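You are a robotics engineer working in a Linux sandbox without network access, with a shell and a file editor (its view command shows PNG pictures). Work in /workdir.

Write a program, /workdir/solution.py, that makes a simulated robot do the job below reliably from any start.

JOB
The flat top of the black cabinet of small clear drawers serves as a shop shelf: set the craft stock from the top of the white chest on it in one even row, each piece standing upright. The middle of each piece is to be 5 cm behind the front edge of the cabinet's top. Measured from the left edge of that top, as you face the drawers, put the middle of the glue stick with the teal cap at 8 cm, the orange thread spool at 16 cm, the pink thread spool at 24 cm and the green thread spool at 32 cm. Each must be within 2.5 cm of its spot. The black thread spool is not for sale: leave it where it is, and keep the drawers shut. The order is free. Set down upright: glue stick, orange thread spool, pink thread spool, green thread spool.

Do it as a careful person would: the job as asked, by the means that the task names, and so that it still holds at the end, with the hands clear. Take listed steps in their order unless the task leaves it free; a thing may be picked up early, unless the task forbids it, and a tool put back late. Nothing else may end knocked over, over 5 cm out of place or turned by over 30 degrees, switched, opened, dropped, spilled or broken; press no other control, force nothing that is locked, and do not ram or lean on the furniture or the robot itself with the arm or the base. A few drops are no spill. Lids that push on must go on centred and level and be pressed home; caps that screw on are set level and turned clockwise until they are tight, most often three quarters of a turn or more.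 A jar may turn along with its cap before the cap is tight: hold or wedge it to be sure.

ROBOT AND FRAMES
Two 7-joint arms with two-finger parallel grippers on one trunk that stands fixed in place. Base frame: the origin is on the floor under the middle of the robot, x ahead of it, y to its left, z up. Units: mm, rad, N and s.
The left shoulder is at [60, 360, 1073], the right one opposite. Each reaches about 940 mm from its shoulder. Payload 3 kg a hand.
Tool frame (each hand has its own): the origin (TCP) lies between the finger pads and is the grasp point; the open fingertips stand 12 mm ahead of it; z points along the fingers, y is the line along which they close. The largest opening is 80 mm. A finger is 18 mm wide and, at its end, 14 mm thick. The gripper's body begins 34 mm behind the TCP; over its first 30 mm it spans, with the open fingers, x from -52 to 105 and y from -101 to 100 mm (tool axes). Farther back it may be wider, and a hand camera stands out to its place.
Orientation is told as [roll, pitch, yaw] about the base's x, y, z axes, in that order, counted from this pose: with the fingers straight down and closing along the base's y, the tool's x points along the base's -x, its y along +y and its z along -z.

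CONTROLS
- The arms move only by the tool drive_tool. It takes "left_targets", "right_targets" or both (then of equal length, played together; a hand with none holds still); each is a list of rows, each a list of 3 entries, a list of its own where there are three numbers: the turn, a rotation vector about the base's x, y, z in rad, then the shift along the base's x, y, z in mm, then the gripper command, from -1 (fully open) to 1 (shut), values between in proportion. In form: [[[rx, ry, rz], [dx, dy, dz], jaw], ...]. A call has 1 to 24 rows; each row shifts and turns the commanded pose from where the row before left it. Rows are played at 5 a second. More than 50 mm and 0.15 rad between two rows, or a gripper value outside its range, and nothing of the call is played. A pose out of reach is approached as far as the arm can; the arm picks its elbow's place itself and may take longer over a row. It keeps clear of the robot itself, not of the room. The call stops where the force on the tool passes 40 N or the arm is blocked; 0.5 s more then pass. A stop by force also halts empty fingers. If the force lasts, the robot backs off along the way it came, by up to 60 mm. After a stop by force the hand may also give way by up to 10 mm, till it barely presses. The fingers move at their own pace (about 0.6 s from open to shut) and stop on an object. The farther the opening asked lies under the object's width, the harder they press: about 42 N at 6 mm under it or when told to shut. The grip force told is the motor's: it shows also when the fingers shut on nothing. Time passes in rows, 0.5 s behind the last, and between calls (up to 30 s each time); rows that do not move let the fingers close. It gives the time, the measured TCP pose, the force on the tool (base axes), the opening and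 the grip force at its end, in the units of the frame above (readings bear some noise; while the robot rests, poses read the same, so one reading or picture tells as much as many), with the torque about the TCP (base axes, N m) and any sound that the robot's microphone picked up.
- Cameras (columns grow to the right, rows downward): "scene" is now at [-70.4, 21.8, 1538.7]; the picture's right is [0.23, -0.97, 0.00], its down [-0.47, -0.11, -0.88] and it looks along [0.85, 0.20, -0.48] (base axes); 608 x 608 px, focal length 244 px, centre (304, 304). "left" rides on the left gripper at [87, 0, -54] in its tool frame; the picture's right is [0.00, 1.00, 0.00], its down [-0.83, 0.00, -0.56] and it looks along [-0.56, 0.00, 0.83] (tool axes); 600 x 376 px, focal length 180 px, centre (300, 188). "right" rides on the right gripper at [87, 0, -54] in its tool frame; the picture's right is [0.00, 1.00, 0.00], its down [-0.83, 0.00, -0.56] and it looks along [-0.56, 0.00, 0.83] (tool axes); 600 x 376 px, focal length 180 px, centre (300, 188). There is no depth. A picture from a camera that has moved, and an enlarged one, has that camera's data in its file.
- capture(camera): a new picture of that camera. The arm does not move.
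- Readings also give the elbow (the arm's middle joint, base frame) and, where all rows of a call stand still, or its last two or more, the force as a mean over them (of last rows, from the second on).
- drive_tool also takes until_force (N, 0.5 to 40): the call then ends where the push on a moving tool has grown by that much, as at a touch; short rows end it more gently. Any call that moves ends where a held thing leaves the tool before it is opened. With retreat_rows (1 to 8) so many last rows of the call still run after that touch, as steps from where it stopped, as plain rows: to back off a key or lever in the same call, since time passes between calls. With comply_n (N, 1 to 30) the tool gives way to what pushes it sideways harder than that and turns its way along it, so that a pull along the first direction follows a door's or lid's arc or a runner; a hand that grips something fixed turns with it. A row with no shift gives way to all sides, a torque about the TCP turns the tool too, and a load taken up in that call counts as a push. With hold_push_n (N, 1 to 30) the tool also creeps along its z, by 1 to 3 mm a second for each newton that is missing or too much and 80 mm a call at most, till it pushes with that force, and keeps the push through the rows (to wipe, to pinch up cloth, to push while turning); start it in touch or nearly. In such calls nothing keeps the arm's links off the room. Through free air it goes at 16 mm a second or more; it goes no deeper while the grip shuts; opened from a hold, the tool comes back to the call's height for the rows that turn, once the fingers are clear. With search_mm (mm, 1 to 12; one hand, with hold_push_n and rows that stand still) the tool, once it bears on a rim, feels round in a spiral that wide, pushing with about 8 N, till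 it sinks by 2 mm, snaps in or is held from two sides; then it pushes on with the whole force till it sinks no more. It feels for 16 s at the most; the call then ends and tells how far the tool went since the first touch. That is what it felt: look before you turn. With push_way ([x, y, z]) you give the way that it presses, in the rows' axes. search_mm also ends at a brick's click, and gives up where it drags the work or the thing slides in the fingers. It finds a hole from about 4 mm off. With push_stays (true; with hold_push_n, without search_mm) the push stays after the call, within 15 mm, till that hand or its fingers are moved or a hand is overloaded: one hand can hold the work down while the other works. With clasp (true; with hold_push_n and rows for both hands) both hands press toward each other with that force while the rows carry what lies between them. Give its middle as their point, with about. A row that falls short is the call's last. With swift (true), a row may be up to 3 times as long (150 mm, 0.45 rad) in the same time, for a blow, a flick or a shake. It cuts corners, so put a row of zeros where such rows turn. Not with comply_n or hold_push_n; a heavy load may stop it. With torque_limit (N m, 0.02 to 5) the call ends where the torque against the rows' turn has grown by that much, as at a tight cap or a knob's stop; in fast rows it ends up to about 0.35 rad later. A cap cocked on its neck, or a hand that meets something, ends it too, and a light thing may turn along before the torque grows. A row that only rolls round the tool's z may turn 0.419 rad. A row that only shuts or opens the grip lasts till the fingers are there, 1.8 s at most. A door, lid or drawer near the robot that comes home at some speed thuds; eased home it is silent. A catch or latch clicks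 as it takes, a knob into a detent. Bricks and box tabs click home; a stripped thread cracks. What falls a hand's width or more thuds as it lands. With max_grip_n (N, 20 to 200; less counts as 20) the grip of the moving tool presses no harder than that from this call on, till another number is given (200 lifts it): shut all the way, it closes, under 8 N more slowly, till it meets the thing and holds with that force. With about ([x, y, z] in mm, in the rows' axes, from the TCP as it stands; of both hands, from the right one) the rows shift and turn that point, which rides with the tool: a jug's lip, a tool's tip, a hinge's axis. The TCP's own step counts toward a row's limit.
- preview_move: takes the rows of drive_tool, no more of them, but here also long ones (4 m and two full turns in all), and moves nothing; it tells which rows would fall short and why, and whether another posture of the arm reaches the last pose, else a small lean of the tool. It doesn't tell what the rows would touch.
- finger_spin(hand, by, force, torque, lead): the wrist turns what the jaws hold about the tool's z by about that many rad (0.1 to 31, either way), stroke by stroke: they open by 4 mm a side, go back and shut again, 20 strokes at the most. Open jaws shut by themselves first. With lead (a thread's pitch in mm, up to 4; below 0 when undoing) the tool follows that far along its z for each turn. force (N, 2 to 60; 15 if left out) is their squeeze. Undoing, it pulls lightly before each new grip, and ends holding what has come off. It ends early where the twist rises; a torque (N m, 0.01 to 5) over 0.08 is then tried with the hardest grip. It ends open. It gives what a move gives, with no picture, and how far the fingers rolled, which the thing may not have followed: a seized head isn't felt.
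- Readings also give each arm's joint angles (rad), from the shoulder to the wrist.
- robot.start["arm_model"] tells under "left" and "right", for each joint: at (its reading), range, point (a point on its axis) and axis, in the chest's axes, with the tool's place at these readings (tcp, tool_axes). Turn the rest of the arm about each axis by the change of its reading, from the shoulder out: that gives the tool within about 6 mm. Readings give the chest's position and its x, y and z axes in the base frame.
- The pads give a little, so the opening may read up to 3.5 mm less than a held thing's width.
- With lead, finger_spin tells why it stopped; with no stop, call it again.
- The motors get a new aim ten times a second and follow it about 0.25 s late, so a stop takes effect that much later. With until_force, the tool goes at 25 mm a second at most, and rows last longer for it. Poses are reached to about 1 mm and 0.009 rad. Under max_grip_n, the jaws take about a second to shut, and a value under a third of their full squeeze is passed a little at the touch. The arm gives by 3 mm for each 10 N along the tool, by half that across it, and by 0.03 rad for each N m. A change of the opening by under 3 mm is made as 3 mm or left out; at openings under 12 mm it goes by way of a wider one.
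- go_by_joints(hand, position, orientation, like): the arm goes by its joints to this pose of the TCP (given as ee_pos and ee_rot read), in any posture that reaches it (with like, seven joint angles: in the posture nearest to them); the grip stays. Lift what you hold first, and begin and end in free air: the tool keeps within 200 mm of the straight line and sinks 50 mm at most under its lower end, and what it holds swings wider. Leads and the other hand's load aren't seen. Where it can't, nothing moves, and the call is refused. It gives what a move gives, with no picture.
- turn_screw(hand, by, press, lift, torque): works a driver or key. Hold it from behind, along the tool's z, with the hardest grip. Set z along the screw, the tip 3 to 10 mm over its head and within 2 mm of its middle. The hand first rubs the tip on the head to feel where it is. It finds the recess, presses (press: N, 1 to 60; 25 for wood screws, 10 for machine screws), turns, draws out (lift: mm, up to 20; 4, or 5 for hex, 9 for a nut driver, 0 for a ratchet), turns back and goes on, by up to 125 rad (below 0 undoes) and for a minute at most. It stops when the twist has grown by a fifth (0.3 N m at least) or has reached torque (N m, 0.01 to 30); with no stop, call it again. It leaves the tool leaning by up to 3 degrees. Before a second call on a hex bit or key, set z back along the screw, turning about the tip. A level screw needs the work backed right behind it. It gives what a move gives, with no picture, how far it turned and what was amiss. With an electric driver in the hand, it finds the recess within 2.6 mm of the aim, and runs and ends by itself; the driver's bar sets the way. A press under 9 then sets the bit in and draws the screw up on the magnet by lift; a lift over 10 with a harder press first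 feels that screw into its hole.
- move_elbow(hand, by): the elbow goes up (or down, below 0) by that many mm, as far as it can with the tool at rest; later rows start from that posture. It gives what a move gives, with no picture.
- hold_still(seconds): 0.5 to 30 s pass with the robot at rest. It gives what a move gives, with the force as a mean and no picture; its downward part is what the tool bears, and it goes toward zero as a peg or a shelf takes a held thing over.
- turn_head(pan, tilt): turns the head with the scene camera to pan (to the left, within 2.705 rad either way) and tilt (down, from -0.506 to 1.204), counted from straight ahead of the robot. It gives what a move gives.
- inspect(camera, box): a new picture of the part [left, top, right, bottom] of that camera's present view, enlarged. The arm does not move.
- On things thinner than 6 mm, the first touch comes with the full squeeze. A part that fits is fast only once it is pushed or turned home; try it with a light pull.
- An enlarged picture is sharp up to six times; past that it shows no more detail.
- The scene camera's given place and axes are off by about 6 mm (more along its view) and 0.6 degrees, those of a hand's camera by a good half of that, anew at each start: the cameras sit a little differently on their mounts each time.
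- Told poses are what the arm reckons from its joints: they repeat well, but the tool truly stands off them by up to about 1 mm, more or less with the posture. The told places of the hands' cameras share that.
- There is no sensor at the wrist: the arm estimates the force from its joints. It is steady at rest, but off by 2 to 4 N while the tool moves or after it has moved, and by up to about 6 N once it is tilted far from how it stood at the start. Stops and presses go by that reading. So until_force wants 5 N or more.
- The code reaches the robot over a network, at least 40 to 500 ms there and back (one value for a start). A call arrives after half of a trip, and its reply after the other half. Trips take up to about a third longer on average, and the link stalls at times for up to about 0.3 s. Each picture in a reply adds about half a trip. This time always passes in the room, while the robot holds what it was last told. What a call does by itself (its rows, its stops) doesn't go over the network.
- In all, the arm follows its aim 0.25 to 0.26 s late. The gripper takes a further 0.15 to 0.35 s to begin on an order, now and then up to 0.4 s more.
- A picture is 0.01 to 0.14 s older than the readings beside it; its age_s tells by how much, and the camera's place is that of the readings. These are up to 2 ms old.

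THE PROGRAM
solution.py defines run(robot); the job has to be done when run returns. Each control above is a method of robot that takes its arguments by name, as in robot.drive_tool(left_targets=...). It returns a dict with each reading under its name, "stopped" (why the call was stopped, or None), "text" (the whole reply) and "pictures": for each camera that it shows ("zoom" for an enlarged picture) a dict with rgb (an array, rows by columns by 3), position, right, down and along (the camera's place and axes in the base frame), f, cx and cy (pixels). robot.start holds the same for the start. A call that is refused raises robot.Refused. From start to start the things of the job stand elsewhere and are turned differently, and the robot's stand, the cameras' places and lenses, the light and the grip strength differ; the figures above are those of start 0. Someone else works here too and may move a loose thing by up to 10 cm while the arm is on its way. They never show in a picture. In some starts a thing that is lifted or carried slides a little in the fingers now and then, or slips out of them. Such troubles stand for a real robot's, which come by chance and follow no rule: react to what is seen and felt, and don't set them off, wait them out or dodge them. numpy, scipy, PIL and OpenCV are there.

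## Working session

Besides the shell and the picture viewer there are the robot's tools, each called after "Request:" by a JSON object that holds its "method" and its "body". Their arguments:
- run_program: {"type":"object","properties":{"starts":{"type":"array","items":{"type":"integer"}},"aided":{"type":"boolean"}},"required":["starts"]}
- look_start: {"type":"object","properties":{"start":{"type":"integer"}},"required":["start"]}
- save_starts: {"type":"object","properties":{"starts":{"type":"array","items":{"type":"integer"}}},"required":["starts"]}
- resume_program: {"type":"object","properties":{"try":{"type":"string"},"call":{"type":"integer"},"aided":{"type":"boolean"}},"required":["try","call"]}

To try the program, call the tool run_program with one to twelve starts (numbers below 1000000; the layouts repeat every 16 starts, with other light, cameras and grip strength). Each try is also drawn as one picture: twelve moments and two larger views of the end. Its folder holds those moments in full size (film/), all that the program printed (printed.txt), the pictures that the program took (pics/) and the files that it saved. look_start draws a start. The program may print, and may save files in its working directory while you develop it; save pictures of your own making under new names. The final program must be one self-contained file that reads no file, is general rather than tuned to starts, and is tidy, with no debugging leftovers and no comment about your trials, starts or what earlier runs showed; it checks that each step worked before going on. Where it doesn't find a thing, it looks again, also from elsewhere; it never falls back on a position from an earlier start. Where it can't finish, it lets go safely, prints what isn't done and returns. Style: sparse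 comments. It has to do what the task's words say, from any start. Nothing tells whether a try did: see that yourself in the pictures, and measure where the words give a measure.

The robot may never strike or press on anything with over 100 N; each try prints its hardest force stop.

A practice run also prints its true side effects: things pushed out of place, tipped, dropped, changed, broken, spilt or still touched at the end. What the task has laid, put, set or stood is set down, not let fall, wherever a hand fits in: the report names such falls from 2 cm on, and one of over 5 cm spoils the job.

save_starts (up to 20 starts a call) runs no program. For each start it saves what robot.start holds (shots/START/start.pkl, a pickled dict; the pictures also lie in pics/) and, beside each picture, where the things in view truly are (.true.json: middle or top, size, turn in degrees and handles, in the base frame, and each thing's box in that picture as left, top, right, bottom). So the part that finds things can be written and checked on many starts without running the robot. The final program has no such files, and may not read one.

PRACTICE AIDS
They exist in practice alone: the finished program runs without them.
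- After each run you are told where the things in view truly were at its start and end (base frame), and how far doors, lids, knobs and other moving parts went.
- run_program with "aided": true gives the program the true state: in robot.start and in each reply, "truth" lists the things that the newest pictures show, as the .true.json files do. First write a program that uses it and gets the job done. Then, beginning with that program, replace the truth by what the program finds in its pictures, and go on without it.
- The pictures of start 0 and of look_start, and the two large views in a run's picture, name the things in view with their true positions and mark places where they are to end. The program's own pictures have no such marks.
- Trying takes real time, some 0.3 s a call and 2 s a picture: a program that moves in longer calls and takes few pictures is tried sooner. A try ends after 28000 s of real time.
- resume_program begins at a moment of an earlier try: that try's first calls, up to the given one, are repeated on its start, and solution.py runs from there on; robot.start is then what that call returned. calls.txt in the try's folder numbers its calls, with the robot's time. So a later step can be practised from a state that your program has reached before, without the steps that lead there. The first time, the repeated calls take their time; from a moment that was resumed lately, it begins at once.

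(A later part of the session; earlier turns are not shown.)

```bash
cd /workdir; cat dev/parts/3_plan.py
```

```text
# ---------------------------------------------------------------- planning

FAR = 3000.0
# Space to keep out of, in the cabinet's frame, as rows of low and high corner.
FURNITURE = np.array([
    [[-8, -CABINET_WIDTH, -FAR], [FAR, 0, -20]],  # drawers with their pulls
    [[0, -CABINET_WIDTH, -FAR], [FAR, 0, 0]],
    [[-CHEST_LEDGE - 10, -FAR, -FAR], [FAR, FAR, -CABINET_HEIGHT]],
    [[-FAR, CHEST_SIDE + 35, -FAR], [FAR, FAR, FAR]],  # side wall
    [[CABINET_DEPTH, -FAR, -FAR], [FAR, FAR, FAR]],  # back wall
    [[-FAR, CHEST_SIDE - 15, -FAR], [-400, FAR, -170]],  # window sill
    [[-FAR, -FAR, -FAR], [FAR, -CABINET_WIDTH - CHEST_SIDE - 50, -190]],  # table and its load
    [[-50, -FAR, 370], [FAR, FAR, FAR]],  # wall shelf
    [[100, -FAR, 200], [FAR, FAR, FAR]],  # its brackets
])


def hand_boxes(opening):
    gap = opening / 2
    return np.array([
        [[-22, -102, -65], [22, 102, -34]], [[-32, -104, -108], [32, 104, -60]],
        [[-35, -100, -137], [35, 92, -108]], [[-52, -17, -80], [-25, 17, -44]],
        [[30, -8, -95], [80, 8, -62]], [[78, -14, -80], [96, 14, -48]],
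        [[90, -14, -76], [108, 14, -60]],
        [[-9, gap, -8], [9, gap + 14, 12]], [[-9, -gap - 14, -8], [9, -gap, 12]],
        [[-11, gap, -34], [11, gap + 26, -8]], [[-11, -gap - 26, -34], [11, -gap, -8]]], float)


def box_edges(boxes):
    """The corners of boxes, and points along their edges in y."""
    return np.array([[x, y, z] for low, high in boxes for x in (low[0], high[0])
                     for z in (low[2], high[2])
                     for y in np.linspace(low[1], high[1], 2 + int((high[1] - low[1]) / 40))])


def box_distance(points, boxes):
    """Signed distance from the nearest box to each point."""
    best = np.full(points.shape[:-1], np.inf, np.float32)
    x, y, z = np.moveaxis(points.astype(np.float32), -1, 0)
    for low, high in boxes.astype(np.float32):
        a, b, c = (np.maximum(l - v, v - h) for v, l, h in zip((x, y, z), low, high))
        outside = np.sqrt(np.maximum(a, 0) ** 2 + np.maximum(b, 0) ** 2 + np.maximum(c, 0) ** 2)
        best = np.minimum(best, outside + np.minimum(np.maximum(np.maximum(a, b), c), 0))
    return best


def distance_from(pieces, points):
    gaps = [np.linalg.norm(points[..., None, :] - piece.core(), axis=-1).min(-1) - piece.shape.radius
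            for piece in pieces]
    return np.min([np.full(points.shape[:-1], FAR), *gaps], 0)


class Arm:
    """Kinematics of the left arm for many postures at once, its links as spheres."""

    def __init__(self, start):
        model, axes = start["arm_model"]["left"], np.array(start["chest axes"])
        origin = np.array(start["chest position"])
        self.zero, self.range = np.array(model["at"]), np.array(model["range"])
        self.points = origin + np.array(model["point"]) @ axes
        self.axes = unit(np.array(model["axis"]) @ axes)
        self.tcp = origin + np.array(model["tcp"]) @ axes
        self.tool = (np.array(model["tool_axes"]) @ axes).T
        elbow, wrist = self.points[3], self.points[4]
        back, side = self.axes[4], -self.axes[5]
        self.spheres = [(3, elbow + s * self.axes[3], 62) for s in (-45, 45)]
        self.spheres += [(4, wrist + b * back + s * side, r) for b, s, r in (
            (330, 0, 62), (260, 0, 60), (195, 30, 58), (135, 72, 44), (70, 85, 44), (0, 75, 58),
            (0, 0, 54))]
        self.spheres += [(5, self.tcp - d * self.tool[:, 2], 50) for d in (150, 195, 240)]
        self.radii = np.array([r for _, _, r in self.spheres])

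    def forward(self, q):
        """TCP, tool axes, Jacobian (in m and rad) and the spheres' centres."""
        turn, shift = np.tile(np.eye(3), (len(q), 1, 1)), np.zeros((len(q), 3))
        links, points, axes = [], [], []
        for i, (point, axis) in enumerate(zip(self.points, self.axes)):
            points.append(turn @ point + shift)
            axes.append(turn @ axis)
            turn = turn @ Rotation.from_rotvec(np.outer(q[:, i] - self.zero[i], axis)).as_matrix()
            shift = points[-1] - turn @ point
            links.append((turn, shift))
        tcp, points, axes = turn @ self.tcp + shift, np.stack(points, 1), np.stack(axes, 1)
        jacobian = np.concatenate([np.cross(axes, tcp[:, None] - points) / 1000, axes], 2)
        centres = np.stack([links[i][0] @ c + links[i][1] for i, c, _ in self.spheres], 1)
        return tcp, turn @ self.tool, jacobian.transpose(0, 2, 1), centres

    def track(self, q, poses):
        """One step to nearby poses with the least joint motion, as the controller makes it.
        Gives the joints, the spheres, and how far the posture is from a limit (1 will do)."""
        want = tool_axes(poses)
        for last in (False, False, False, True):
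            tcp, axes, jacobian, centres = self.forward(q)
            twist = 0.5 * np.cross(axes, want, axis=1).sum(2)
            error = np.concatenate([(poses[:, :3] - tcp) / 1000, twist], 1)
            if not last:
                square = jacobian @ jacobian.transpose(0, 2, 1) + 1e-5 * np.eye(6)
                step = np.einsum("nji,nj->ni", jacobian,
                                 np.linalg.solve(square, error[..., None])[..., 0])
                q = q + step / np.maximum(1, np.abs(step).max(1, keepdims=True) / 0.4)
        to_limit = np.minimum(q - self.range[:, 0], self.range[:, 1] - q).min(1)
        ease = np.minimum(to_limit / 0.25, np.linalg.svd(jacobian, compute_uv=False)[:, -1] / 0.025)
        return q, centres, np.where(np.abs(error).max(1) < 0.002, ease, 0)


def stride(a, b):
    """Length of the way between poses in mm, a degree counting as 4 mm."""
    d = np.abs(b - a)
    return np.maximum(np.linalg.norm(d[..., :3], axis=-1), 4 * np.hypot(d[..., 3], d[..., 4]))


@dataclass
class Way:
    """Waypoints from home to where a piece is taken or set down. The last one before that
    pose is `loaded` with the piece in the hand and `empty` without."""
    home: np.ndarray
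    far: np.ndarray
    loaded: np.ndarray
    pose: np.ndarray
    empty: np.ndarray
    held: Piece  # in the tool's frame
    opening: float
    merit: float
    room: float = 0.0

    @property
    def kind(self):
        return tuple(np.round(self.held.axis, 2) + 0.0)

    def shift(self, by):
        self.loaded, self.pose, self.empty = shifted([self.loaded, self.pose, self.empty], by)


@dataclass
class Move:
    pick: Way
    place: Way
    goal: Piece

    @property
    def room(self):
        return min(self.pick.room, self.place.room)

    @property
    def merit(self):
        return (min(self.room, 12) + self.pick.merit / 2 + self.place.merit
                - abs(self.place.pose[3] - self.goal.shape.tilt) / 4)


class Planner:
    ROOMY, ENOUGH, LEAST = 18.0, 9.0, 4.0  # clearances in mm
    TILTS = np.arange(-45, 81, 5.0)

    def __init__(self, arm, cabinet, home_joints):
        self.arm, self.cabinet, self.home_joints = arm, cabinet, home_joints

    def way_to(self, pose, held, merit, askew=False):
        cabinet = self.cabinet
        if cabinet.carries(pose):
            loaded, empty = shifted(pose, 16 * UP), shifted(pose, -60 * tool_axes(pose)[:, 2])
            far = shifted(loaded, -(cabinet.to_local(pose[:3])[0] + 75) * cabinet.axes[0])
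        else:
            loaded, empty, far = (shifted(pose, rise * UP) for rise in (25, 60, 120))
        opening = WIDE_OPENING if askew or abs(held.axis[1]) > 0.5 else OPENING
        merit -= abs(pose[4] - heading_of(pose[:3] - self.arm.points[0])) / 25
        home = cabinet.home(np.clip(pose[3], 0, 65))
        return Way(home, far, loaded, pose, empty, held, opening, merit)

    def hand_room(self, poses, others, opening):
        boxes, axes = hand_boxes(opening), tool_axes(poses)
        edges = poses[:, None, :3] + box_edges(boxes) @ axes.transpose(0, 2, 1)
        # The surfaces' heights are known better than anything else: count them as roomier.
        room = box_distance(self.cabinet.to_local(edges) + 3 * UP, FURNITURE).min(1)
        for piece in others:
            near = np.linalg.norm(poses[:, :3] - piece.middle, axis=1) < 230
            if near.any():
                skin = (piece.skin() - poses[near, None, :3]) @ axes[near]
                room[near] = np.minimum(room[near], box_distance(skin, boxes).min(1))
        return room

    def arm_room(self, centres, others):
        room = np.minimum(box_distance(self.cabinet.to_local(centres), FURNITURE),
                          distance_from(others, centres))
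        return (room - self.arm.radii).min(1) - 10

    def path_room(self, paths, joints, others, opening, held=None):
        """Least clearance along each path. One that takes the arm near its limits counts as
        too tight, but as better than a collision."""
        q, room = np.tile(joints, (len(paths), 1)), np.full(len(paths), self.ROOMY)
        stops = paths.transpose(1, 0, 2)
        for here, there in zip(stops, stops[1:]):
            n = int(stride(here, there).max() / 25) + 1
            for k in range(1, n + 1):
                live = room >= (0 if held else self.LEAST)
                if not live.any():
                    return room
                poses = (here + (there - here) * k / n)[live]
                q[live], centres, ease = self.arm.track(q[live], poses)
                rooms = [room[live], self.hand_room(poses, others, opening),
                         self.arm_room(centres, others),
                         np.maximum(self.ENOUGH + 20 * (ease - 1), self.LEAST - 1)]
                if held:
                    core = poses[:, None, :3] + held.core() @ tool_axes(poses).transpose(0, 2, 1)
                    rooms.append(distance_from(others, core).min(1) - held.shape.radius)
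                room[live] = np.min(rooms, 0)
        return room

    def routes(self, start, joints, way, others):
        """Lists of waypoints that carry a piece toward a way's end. The first ones keep low
        over the chest and go up or down close to the cabinet, far from the chest's edge."""
        cabinet, carries = self.cabinet, self.cabinet.carries
        lowest = max(pose[2] - CABINET_HEIGHT * carries(pose) for pose in (start, way.pose))

        def leg(pose, over_chest, at_cabinet, back):
            if not carries(pose):
                return [shifted(pose, (lowest + over_chest - pose[2]) * UP)] * 2
            pose = shifted(pose, -back * cabinet.axes[0])
            return [pose, shifted(pose, (lowest + at_cabinet - pose[2]) * UP)]

        if carries(start) and carries(way.pose):
            routes = [[way.far] * 4]
        else:
            sizes = [(low, high, back) for high in (25, 60, 120, 180, 240) for back in (0, 25, 50)
                     for low in (25, 60, 120) if low <= high]
            routes = [leg(start, *size) + leg(way.far, *size)[::-1] for size in sizes]
        routes.append([leg(start, 120, 0, 0)[0], way.home, way.home, way.far])
        paths = np.array([[start, *route, way.loaded, way.pose] for route in routes])
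        room = self.path_room(paths, joints, others, 30, way.held)
        order = np.argsort(-np.minimum(room.round(), self.ENOUGH), kind="stable")
        return [routes[i] for i in order if room[i] >= min(room.max(), self.LEAST - 1)]

    def clearest(self, ways, others):
        """The best of the ways for each kind of hold."""
        best = {}
        for opening in {way.opening for way in ways}:
            group = [way for way in ways if way.opening == opening]
            room = self.hand_room(np.array([way.pose for way in group]), others, opening)
            group = [way for way, r in zip(group, room) if r >= self.LEAST]
            if not group:
                continue
            paths = np.array([[self.cabinet.home(), way.home, way.far, way.loaded, way.pose]
                              + [way.empty] * int(self.cabinet.carries(way.pose)) for way in group])
            for way, room in zip(group, self.path_room(paths, self.home_joints, others, opening)):
                way.room, rival = room, best.get(way.kind)
                if room >= self.LEAST and not (rival and rival.room + rival.merit > room + way.merit):
                    best[way.kind] = way
        return best

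    def turns(self, piece):
        """The hand's tilts and headings that are worth trying on a piece."""
        if piece.lying:
            headings = [h for h in heading_of(piece.axis) + np.arange(-180, 361, 90)
                        if -50 <= h <= 230]
        elif self.cabinet.carries(piece.middle):
            headings = np.arange(-30, 46, 7.5)
        else:
            headings = np.arange(-45, 226, 15.0)
        return np.array([[0, 0, 0, tilt, heading] for tilt in self.TILTS for heading in headings])

    def picks(self, piece, along=0.0, swing=0.0):
        """Ways to take a piece by its sides or, if it is short and lying, by its ends. At need
        the pads take it farther along, or askew, so that it swings round as they close."""
        ways, shape = [], piece.shape
        grip = shape.grip if piece.axis[2] > -0.5 else shape.height / 2
        swung = piece.turned(swing, piece.at(grip + along))
        for pose in self.turns(swung):
            axes = tool_axes(pose)
            if abs(axes[:, 1] @ swung.axis) < 0.5:
                point = swung.at(grip + along)
            elif shape is SPOOL and abs(swing) < 20:
                point = swung.middle + along * level(pose[4]) / 2
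            else:
                continue
            pose[:3] = point + 3 * UP * piece.lying - axes @ PADS
            way = self.way_to(pose, swung.to_tool(pose[:3], axes),
                              -abs(along) / 8 - abs(swing) / 5, swing != 0)
            skin = (np.vstack([piece.skin(), swung.skin()]) - pose[:3]) @ axes
            if box_distance(skin, hand_boxes(way.opening)).min() > self.LEAST:
                ways.append(way)
        return ways

    def makeshift_picks(self, piece, others):
        """Ways to get a lying piece out of a tight place."""
        shape, ways = piece.shape, []
        for height, most in shape.makeshift:
            for swing in range(-most, most + 1, 15):
                swung = piece.turned(swing, piece.at(height))
                free = box_distance(self.cabinet.to_local(swung.skin()), FURNITURE[1:2]).min()
                if not swing or min([free] + [swung.gap(other) for other in others]) > 2:
                    ways += self.picks(piece, height - shape.grip, swing)
        return ways

    def places(self, held, goal, lean):
        """Ways to set a held piece down, leaning by so many degrees at most."""
        poses, ways = self.turns(goal), []
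        askew = angle_between(tool_axes(poses) @ held.axis, goal.axis)
        for pose, angle in zip(poses[askew <= lean], askew[askew <= lean]):
            turned = held.to_base(np.zeros(3), tool_axes(pose))
            pose[:3] = *(goal.foot - turned.foot)[:2], goal.lowest - turned.lowest
            ways.append(self.way_to(pose, held, -angle / 2))
        return ways

    def place(self, held, goal, others):
        ways = self.clearest(self.places(held, goal, held.shape.lean), others)
        return next(iter(ways.values()), None)

    def move(self, piece, goal, others, picks=None):
        """The best way to bring a piece to a goal, or None."""
        picks = picks or self.picks(piece)
        lean = 1 if abs(piece.axis[2] - goal.axis[2]) < 0.5 else piece.shape.lean
        holds = {way.kind: way.held for way in picks}
        places = self.clearest([way for held in holds.values()
                                for way in self.places(held, goal, lean)], others)
        picks = self.clearest([way for way in picks if way.kind in places], others)
        moves = [Move(pick, places[kind], goal) for kind, pick in picks.items()]
        return max(moves, default=None, key=lambda move: move.merit)

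    def stages(self, name, others, near):
        """Free places in the middle of the chest: standing, lying, or else upside down."""
        points = self.cabinet.to_base([[x, y, -CABINET_HEIGHT] for x in (-200, -160)
                                       for y in range(-340, -39, 30)])
        for axis in (UP, *level(np.array([180.0, 135.0, 90.0])), -UP):
            free = []
            for point in points:
                stage = Piece.resting(name, point, axis)
                gap = min([120] + [stage.gap(other) for other in others])
                if gap > 35:
                    off = np.linalg.norm(point - near) + 2 * np.linalg.norm(point - points.mean(0))
                    free.append((off / 10 - gap, stage))
            yield from (stage for _, stage in sorted(free, key=lambda f: f[0])[:5:2])

    def detour(self, piece, goal, others):
        """A move to a place on the chest from which the goal is easier to reach, or None."""
        picks = self.clearest(self.picks(piece), others)
        makeshift = piece.lying and not picks
        if makeshift:
            picks = self.clearest(self.makeshift_picks(piece, others), others)
        fallback = None
        for stage in self.stages(piece.name, others, piece.middle):
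            if picks and stage.distance(piece) > 25 and (stage.lying or not makeshift):
                move = self.move(piece, stage, others, list(picks.values()))
                if move and self.move(stage, goal, others):
                    return move
                fallback = fallback or move
        return fallback
```

```bash
cd /workdir; cat dev/parts/4_motion.py; cat dev/parts/5_job.py
```

```text
# ---------------------------------------------------------------- the hand and its camera

class Hand:
    """The left hand: drives it through poses and keeps its newest readings."""
    FAST, CARRYING, SLOW = 30.0, 20.0, 12.0  # mm a row

    def __init__(self, robot):
        self.robot, self.readings, self.opening = robot, robot.start, 80.0

    @property
    def position(self):
        return np.array(self.readings["left_ee_pos"])

    @property
    def axes(self):
        return Rotation.from_euler("xyz", self.readings["left_ee_rot"]).as_matrix() @ FINGERS_DOWN

    @property
    def pose(self):
        _, y, z = self.axes.T
        heading = (np.degrees(np.arctan2(y[0], -y[1])) + 90) % 360 - 90
        tilt = np.degrees(np.arctan2(z @ level(heading), -z[2]))
        return np.array([*self.position, tilt, heading])

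    @property
    def joints(self):
        return np.array(self.readings["left_joint angles"])

    @property
    def width(self):
        return self.readings["left_grip_width"]

    @property
    def gripping(self):
        return self.opening == 0 and self.width > 8

    def rows(self, poses):
        position, axes, rows = self.position, self.axes, []
        for pose in poses:
            turn = Rotation.from_matrix(tool_axes(pose) @ axes.T).as_rotvec()
            rows.append([turn.tolist(), (pose[:3] - position).tolist(), 1 - self.opening / 40])
            position, axes = pose[:3], tool_axes(pose)
        return rows

    def reaches(self, *waypoints):
        stops = [self.pose, *waypoints]
        poses = [pose for here, there in zip(stops, stops[1:])
                 for pose in np.linspace(here, there, int(stride(here, there) / 120) + 2)[1:]]
        reply = self.robot.preview_move(left_targets=self.rows(poses[:24]))
        return "left hand would fall short" not in reply

    def play(self, poses, **options):
        """One row to each pose. Gives the reason of a stop, or None."""
        for part in np.array_split(poses, (len(poses) + 23) // 24):
            self.readings = self.robot.drive_tool(left_targets=self.rows(part), **options)
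            if self.readings["stopped"] or stride(self.pose, part[-1]) > 15:
                return self.readings["stopped"] or "out of reach"
        return None

    def go(self, *waypoints, step=None):
        """Through the waypoints, slowing at each of them."""
        step = step or (self.CARRYING if self.gripping else self.FAST)
        poses, here = [], self.pose
        for there in waypoints:
            n = int(np.ceil(1.3 * stride(here, there) / step))
            share = np.linspace(0, 1, n + 1)[1:]
            share -= 0.3 * np.sin(2 * np.pi * share) / (2 * np.pi)
            poses += list(here + np.outer(share, there - here))
            here = there
        stopped = poses and self.play(np.array(poses))
        if stopped:
            raise Trouble(f"the hand stopped on its way: {stopped}")

    def feel_down(self, height):
        """Sinks to a height at most, till it touches something. Tells whether it did."""
        depth = self.position[2] - height
        drops = np.linspace(0, depth, max(int(depth / 2), 1) + 1)[1:]
        poses = shifted(np.tile(self.pose, (len(drops), 1)), -np.outer(drops, UP))
        return self.play(poses, until_force=6) is not None

    def take_posture(self, joints):
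        self.readings = self.robot.go_by_joints(
            hand="left", position=self.readings["left_ee_pos"],
            orientation=self.readings["left_ee_rot"], like=joints.tolist())

    def set_opening(self, opening):
        if opening != self.opening:
            self.opening = opening
            still = [[0, 0, 0], [0, 0, 0], 1 - opening / 40]
            self.readings = self.robot.drive_tool(left_targets=[still] * 3)


class Eye:
    """The left hand's camera."""

    def __init__(self, hand, cabinet):
        self.hand, self.cabinet = hand, cabinet
        self.mount, self.white = None, 1.0

    def picture(self, area=None):
        """The whole picture, or an enlarged one of the part that shows some points."""
        robot = self.hand.robot
        picture = robot.capture(camera="left")["pictures"]["left"]
        if area is None:
            return picture
        pixels, size = View(picture).project(area)[0], picture["rgb"].shape[1::-1]
        box = np.clip([pixels.min(0) - 10, pixels.max(0) + 10], 0, size).astype(int)
        return robot.inspect(camera="left", box=box.ravel().tolist())["pictures"]["zoom"]

    def calibrate(self):
        view, hand = View(self.picture()), self.hand
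        told = (view.origin - hand.position) @ hand.axes
        mount, merit = fit_mount(view, hand.axes, hand.width, told)
        self.mount = mount if merit > 0.5 and np.linalg.norm(mount - told) < 14 else told

    def view(self, area=None):
        view, hand = View(self.picture(area), self.white), self.hand
        view.origin = hand.position + hand.axes @ self.mount
        gap = hand.width / 2
        pad = box_corners([-9, gap, -6], [9, gap + 12, 11])
        finger = np.vstack([box_corners([-10, gap + 8, -6], [10, gap + 16, -6]),
                            box_corners([-10, gap + 16, -34], [10, gap + 32, -34])])
        palm = box_corners([-22, -102, -60], [22, 102, -34])
        for part in (palm, pad, finger, pad * [1, -1, 1], finger * [1, -1, 1]):
            view.block(hand.position + part @ hand.axes.T)
        view.mark_furniture(self.cabinet)
        return view

    def in_hand(self, view, held):
        """Fits the held piece, which can slide along the pads and turn between them, or
        gives None."""
        position, axes = self.hand.position, self.hand.axes
        shifts = np.array([12 * UP, 7 * level(self.hand.pose[4]), 1.2 * axes[:, 1]])
        turn = np.radians(1.25 * held.shape.lean) * axes[:, 1]
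        match = fit_piece([view], held.to_base(position, axes), shifts, turn,
                          position + axes @ PADS, stiffness=48)
        return match.piece.to_tool(position, axes) if match.share > LIKELY else None


# ---------------------------------------------------------------- the job

class Changed(Trouble):
    """Something is not where the plan took it to be, but it is known where it is now."""


class Job:
    MOST_STEPS, MOST_TRIES = 60, 9

    def __init__(self, robot):
        self.robot, self.hand = robot, Hand(robot)
        self.cabinet = self.eye = self.planner = self.posture = None
        self.pieces, self.goals = {}, {}
        self.held = None  # the piece in the hand, in the tool's frame
        self.goal = self.place = None  # where it is to go, and the way there
        self.trail = []  # waypoints that lead back into the open
        self.tries, self.doubts = Counter(), Counter()
        self.surveyed = False

    # -- getting to know the scene

    def park_right_hand(self):
        step = (np.array([400, -330, 1350]) - self.robot.start["right_ee_pos"]) / 14
        self.hand.readings = self.robot.drive_tool(right_targets=[[[0, 0, 0], step.tolist(), -1]] * 14)

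    def spot_cabinet(self):
        for pan in (None, 0.25, 0.6, -0.1):
            if pan is not None:
                self.robot.turn_head(pan=pan, tilt=0.5)
            cabinet, merit = find_cabinet(View(self.robot.capture(camera="scene")["pictures"]["scene"]))
            if merit > 0.35:
                return cabinet
        raise Trouble("the cabinet was not found")

    def measure_cabinet(self, views, spread):
        cabinet, merit = fit_cabinet(views, self.cabinet, spread)
        if merit < 0.2:
            raise Trouble("the hand's camera could not measure the cabinet")
        self.cabinet.corner, self.cabinet.yaw = cabinet.corner, cabinet.yaw

    def prepare(self):
        self.park_right_hand()
        cabinet = self.cabinet = self.spot_cabinet()
        self.eye = Eye(self.hand, cabinet)
        self.hand.go(cabinet.pose(-290, -200, 190, -20, 180))
        self.eye.calibrate()
        overview = self.eye.view(np.vstack([cabinet.body(), cabinet.chest()]))
        self.measure_cabinet([overview], 12)
        self.eye.white = colour_cast(overview, cabinet)
        self.hand.go(cabinet.pose(-270, -180, 130, 0, 90), cabinet.aloft())
        self.posture = self.hand.joints
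        self.hand.go(cabinet.home())
        planner = Planner(Arm(self.robot.start), cabinet, self.hand.joints)
        chest, top = self.chest_views(), self.top_views([-200])
        self.measure_cabinet([overview, *chest, *top], 4)
        self.planner = planner
        self.goals = {name: Piece(name, cabinet.spot(name)) for name in ROW}
        self.survey(chest, top)

    def straighten_arm(self):
        """The joints drift from round to round. At home, this brings them back."""
        if np.abs(self.hand.joints - self.planner.home_joints).max() > 0.6:
            self.hand.go(self.cabinet.aloft())
            self.hand.take_posture(self.posture)
            self.hand.go(self.cabinet.home())

    def views_from(self, poses, area):
        views = []
        for pose in poses:
            self.hand.go(pose)
            views.append(self.eye.view(self.cabinet.to_base(box_corners(*area))))
        self.hand.go(self.cabinet.home())
        return views

    def chest_views(self):
        ledge = ([-CHEST_LEDGE, -CABINET_WIDTH - CHEST_SIDE, -CABINET_HEIGHT],
                 [0, CHEST_SIDE, 70 - CABINET_HEIGHT])
        return self.views_from([self.cabinet.pose(-190, y, -60, 24) for y in (-60, -340)], ledge)

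    def top_views(self, sideways, beyond=0):
        top = ([0, -CABINET_WIDTH - beyond, -3 * beyond], [CABINET_DEPTH, beyond, 90])
        return self.views_from([self.cabinet.pose(-90, y, 130, 55) for y in sideways], top)

    def survey(self, chest=None, top=None):
        """Finds all pieces afresh, from home."""
        groups = [chest or self.chest_views(), top or self.top_views([-200])]
        self.pieces = {}
        if not self.collect(groups):
            self.collect([[view] for view in groups[0] + self.top_views([-5, -430], CHEST_SIDE)])
        if BLACK in self.pieces and self.pieces[BLACK].upright:
            self.goals[BLACK] = self.pieces[BLACK]
        self.surveyed = True

    def collect(self, groups):
        """Searches groups of views for the missing pieces. Tells whether it found them all."""
        wanted = [name for name in SHAPES if not (self.held and self.held.name == name)]
        for name in wanted:
            if name not in self.pieces:
                matches = [search(views, name, self.cabinet, self.others(name)) for views in groups]
                best = max(filter(None, matches), key=lambda match: match.merit, default=None)
                if best:
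                    self.pieces[name] = best.piece
        return len(self.pieces) == len(wanted)

    def others(self, name):
        return [piece for piece in self.pieces.values() if piece.name != name]

    def look(self, way):
        """Checks the piece in the hand and those near the end of a way against a new picture."""
        view, target, carries = self.eye.view(), way.held.name, self.cabinet.carries
        if self.held:
            self.check_hold(view, way.held)
        nearby = [piece for piece in self.pieces.values() if carries(piece.middle) == carries(way.pose)
                  and np.linalg.norm(piece.middle - way.pose[:3]) < 200
                  and unit(view.origin - piece.middle)[2] > 0.58]  # flat views tell too little
        for piece in sorted(nearby, key=lambda piece: view.project(piece.middle)[1]):
            match, pair = fit_resting([view], piece), (target, piece.name)
            if piece.name == target and match.share > SURE:
                self.pieces[target] = match.piece
                if match.piece.distance(piece) > 9:
                    raise Changed(f"the {target} has shifted")
            elif piece.name == target or match.possible > 400 and match.share < LIKELY:
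                # Glare can fool one view every time, so the surveys have the last word.
                self.doubts[pair] += 1
                if self.doubts[pair] <= 2:
                    raise Trouble(f"the {piece.name} is not where it was")
            view.block(piece.skin())

    def check_hold(self, view, held):
        if not self.hand.gripping:
            raise Trouble(f"the {held.name} left the fingers")
        seen = self.eye.in_hand(view, held)
        if not seen and self.cabinet.carries(self.goal.middle):
            self.goal = None
            raise Changed(f"the {held.name} sits askew in the fingers")
        if seen and (angle_between(seen.axis, held.axis) > held.shape.lean
                     or np.linalg.norm(seen.middle - held.middle) > 8):
            self.held = seen
            raise Changed(f"the {held.name} slid in the fingers")
        view.block(held.to_base(self.hand.position, self.hand.axes).skin())

    # -- moving pieces

    def misplaced(self):
        return [name for name, goal in self.goals.items() if name in self.pieces
                and self.pieces[name].distance(goal) > ROW_TOLERANCE]

    def next_move(self):
        jobs = [(self.pieces[name], self.goals[name], self.others(name))
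                for name in sorted(self.misplaced(), key=lambda name: self.tries[name] // 3)
                if self.tries[name] < self.MOST_TRIES]
        moves = []
        for job in jobs:
            moves += filter(None, [self.planner.move(*job)])
            if moves and moves[-1].room >= Planner.ENOUGH and moves[-1].merit > 8:
                return moves[-1]
        if moves:
            return max(moves, key=lambda move: move.merit)
        return next(filter(None, (self.planner.detour(*job) for job in jobs)), None)

    def take(self, way):
        hand, name = self.hand, way.held.name
        self.tries[name] += 1
        self.straighten_arm()
        hand.set_opening(way.opening)
        hand.go(way.home)
        for stop in ("far", "empty", "pose"):
            hand.go(getattr(way, stop), step=Hand.SLOW if stop == "pose" else None)
            self.trail = [way.empty, way.far] if stop == "pose" else [way.far]
            before = self.pieces[name]
            self.look(way)
            way.shift(self.pieces[name].middle - before.middle)
        if stride(hand.pose, way.pose) > 2:
            hand.go(way.pose, step=Hand.SLOW)
        hand.set_opening(0)
        if not hand.gripping:
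            raise Trouble(f"the fingers missed the {name}")
        self.held = way.held
        del self.pieces[name]
        if self.cabinet.carries(way.pose):
            self.trail = [way.loaded, way.far]
            self.retreat()
        self.trail = []

    def plan_place(self):
        """A new way for the piece as it sits in the hand: to its goal, or else to the chest."""
        others = self.others(self.held.name)
        for goal in filter(None, (self.goal, *self.planner.stages(self.held.name, others,
                                                                  self.hand.position))):
            way = self.planner.place(self.held, goal, others)
            if way:
                self.goal, self.place = goal, way
                return
        name = self.held.name
        self.lay_down()
        raise Trouble(f"the {name} had to be laid down")

    def lay_down(self):
        """Lowers the held piece onto a free part of the chest, however it sits in the hand."""
        hand, name = self.hand, self.held.name
        stage = next(self.planner.stages(name, self.others(name), hand.position))
        hand.go(self.cabinet.home(), np.array([*stage.foot + 120 * UP, 20, 0]))
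        hand.feel_down(self.cabinet.base)
        hand.set_opening(OPENING)
        self.held = None

    def put(self):
        if self.place is None:
            self.plan_place()
        hand, way, name = self.hand, self.place, self.held.name
        routes = self.planner.routes(hand.pose, hand.joints, way, self.others(name))
        hand.go(*next((route for route in routes[:12] if hand.reaches(*route, way.pose)), routes[0]))
        self.look(way)
        self.trail = [way.loaded, way.far]
        hand.go(way.loaded)
        self.look(way)
        self.touch_down(way)
        self.look(way)
        hand.set_opening(way.opening)
        self.held, self.pieces[name], self.trail = None, self.goal, [way.empty, way.far]
        hand.go(way.empty, step=Hand.SLOW)
        self.look(way)
        self.retreat()

    def touch_down(self, way):
        """Lowers the piece till it rests. A touch well above its place is tried again."""
        hand, height = self.hand, way.pose[2]
        touched = hand.feel_down(height - 30)
        if touched and hand.gripping and hand.position[2] > height + 4:
            touched = hand.feel_down(height - 30)
        if not touched:
            raise Trouble(f"the {way.held.name} did not touch down")

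    def retreat(self):
        """Back along the trail, and on to home unless a piece is still to be set down."""
        hand, trail = self.hand, self.trail
        if self.held and not hand.gripping:
            self.held, self.surveyed = None, False
        if not self.held and hand.opening == 0:
            hand.set_opening(OPENING)
        self.trail = []
        hand.go(*trail[:-1], step=Hand.SLOW)
        hand.go(*trail[-1:])
        if not (self.held and self.surveyed):
            rise = max(self.cabinet.base + 140 - hand.position[2], 0)
            hand.go(shifted(hand.pose, rise * UP), self.cabinet.home())

    def work(self):
        """One step at a time, each planned from what was last seen."""
        settled, astray = True, False
        for _ in range(self.MOST_STEPS):
            try:
                if astray:
                    self.retreat()
                    astray = False
                if not self.surveyed:
                    self.survey()
                    settled = True
                if not self.held:
                    move = self.next_move()
                    if not move and settled:
                        return
                    if not move:
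                        self.surveyed = False
                        continue
                    self.goal, self.place = move.goal, move.place
                    settled = False
                    self.take(move.pick)
                settled = False
                self.put()
            except Trouble as trouble:
                print(trouble)
                astray, self.place = True, None
                self.surveyed &= isinstance(trouble, Changed)

    def let_go(self):
        """Sets down what is still held, and withdraws."""
        self.retreat()
        if self.held:
            self.lay_down()
            self.retreat()

    def report(self):
        for name in ROW:
            if name not in self.pieces:
                print(f"Not done: the {name} was not found.")
        for name in self.misplaced():
            print(f"Not done: the {name} is not standing in its place.")


def run(robot):
    job = Job(robot)
    for step in (job.prepare, job.work, job.let_go):
        try:
            step()
        except (Trouble, robot.Refused) as trouble:
            print(f"Stopped: {trouble}")
            if not job.planner:
                break
    job.report()
```

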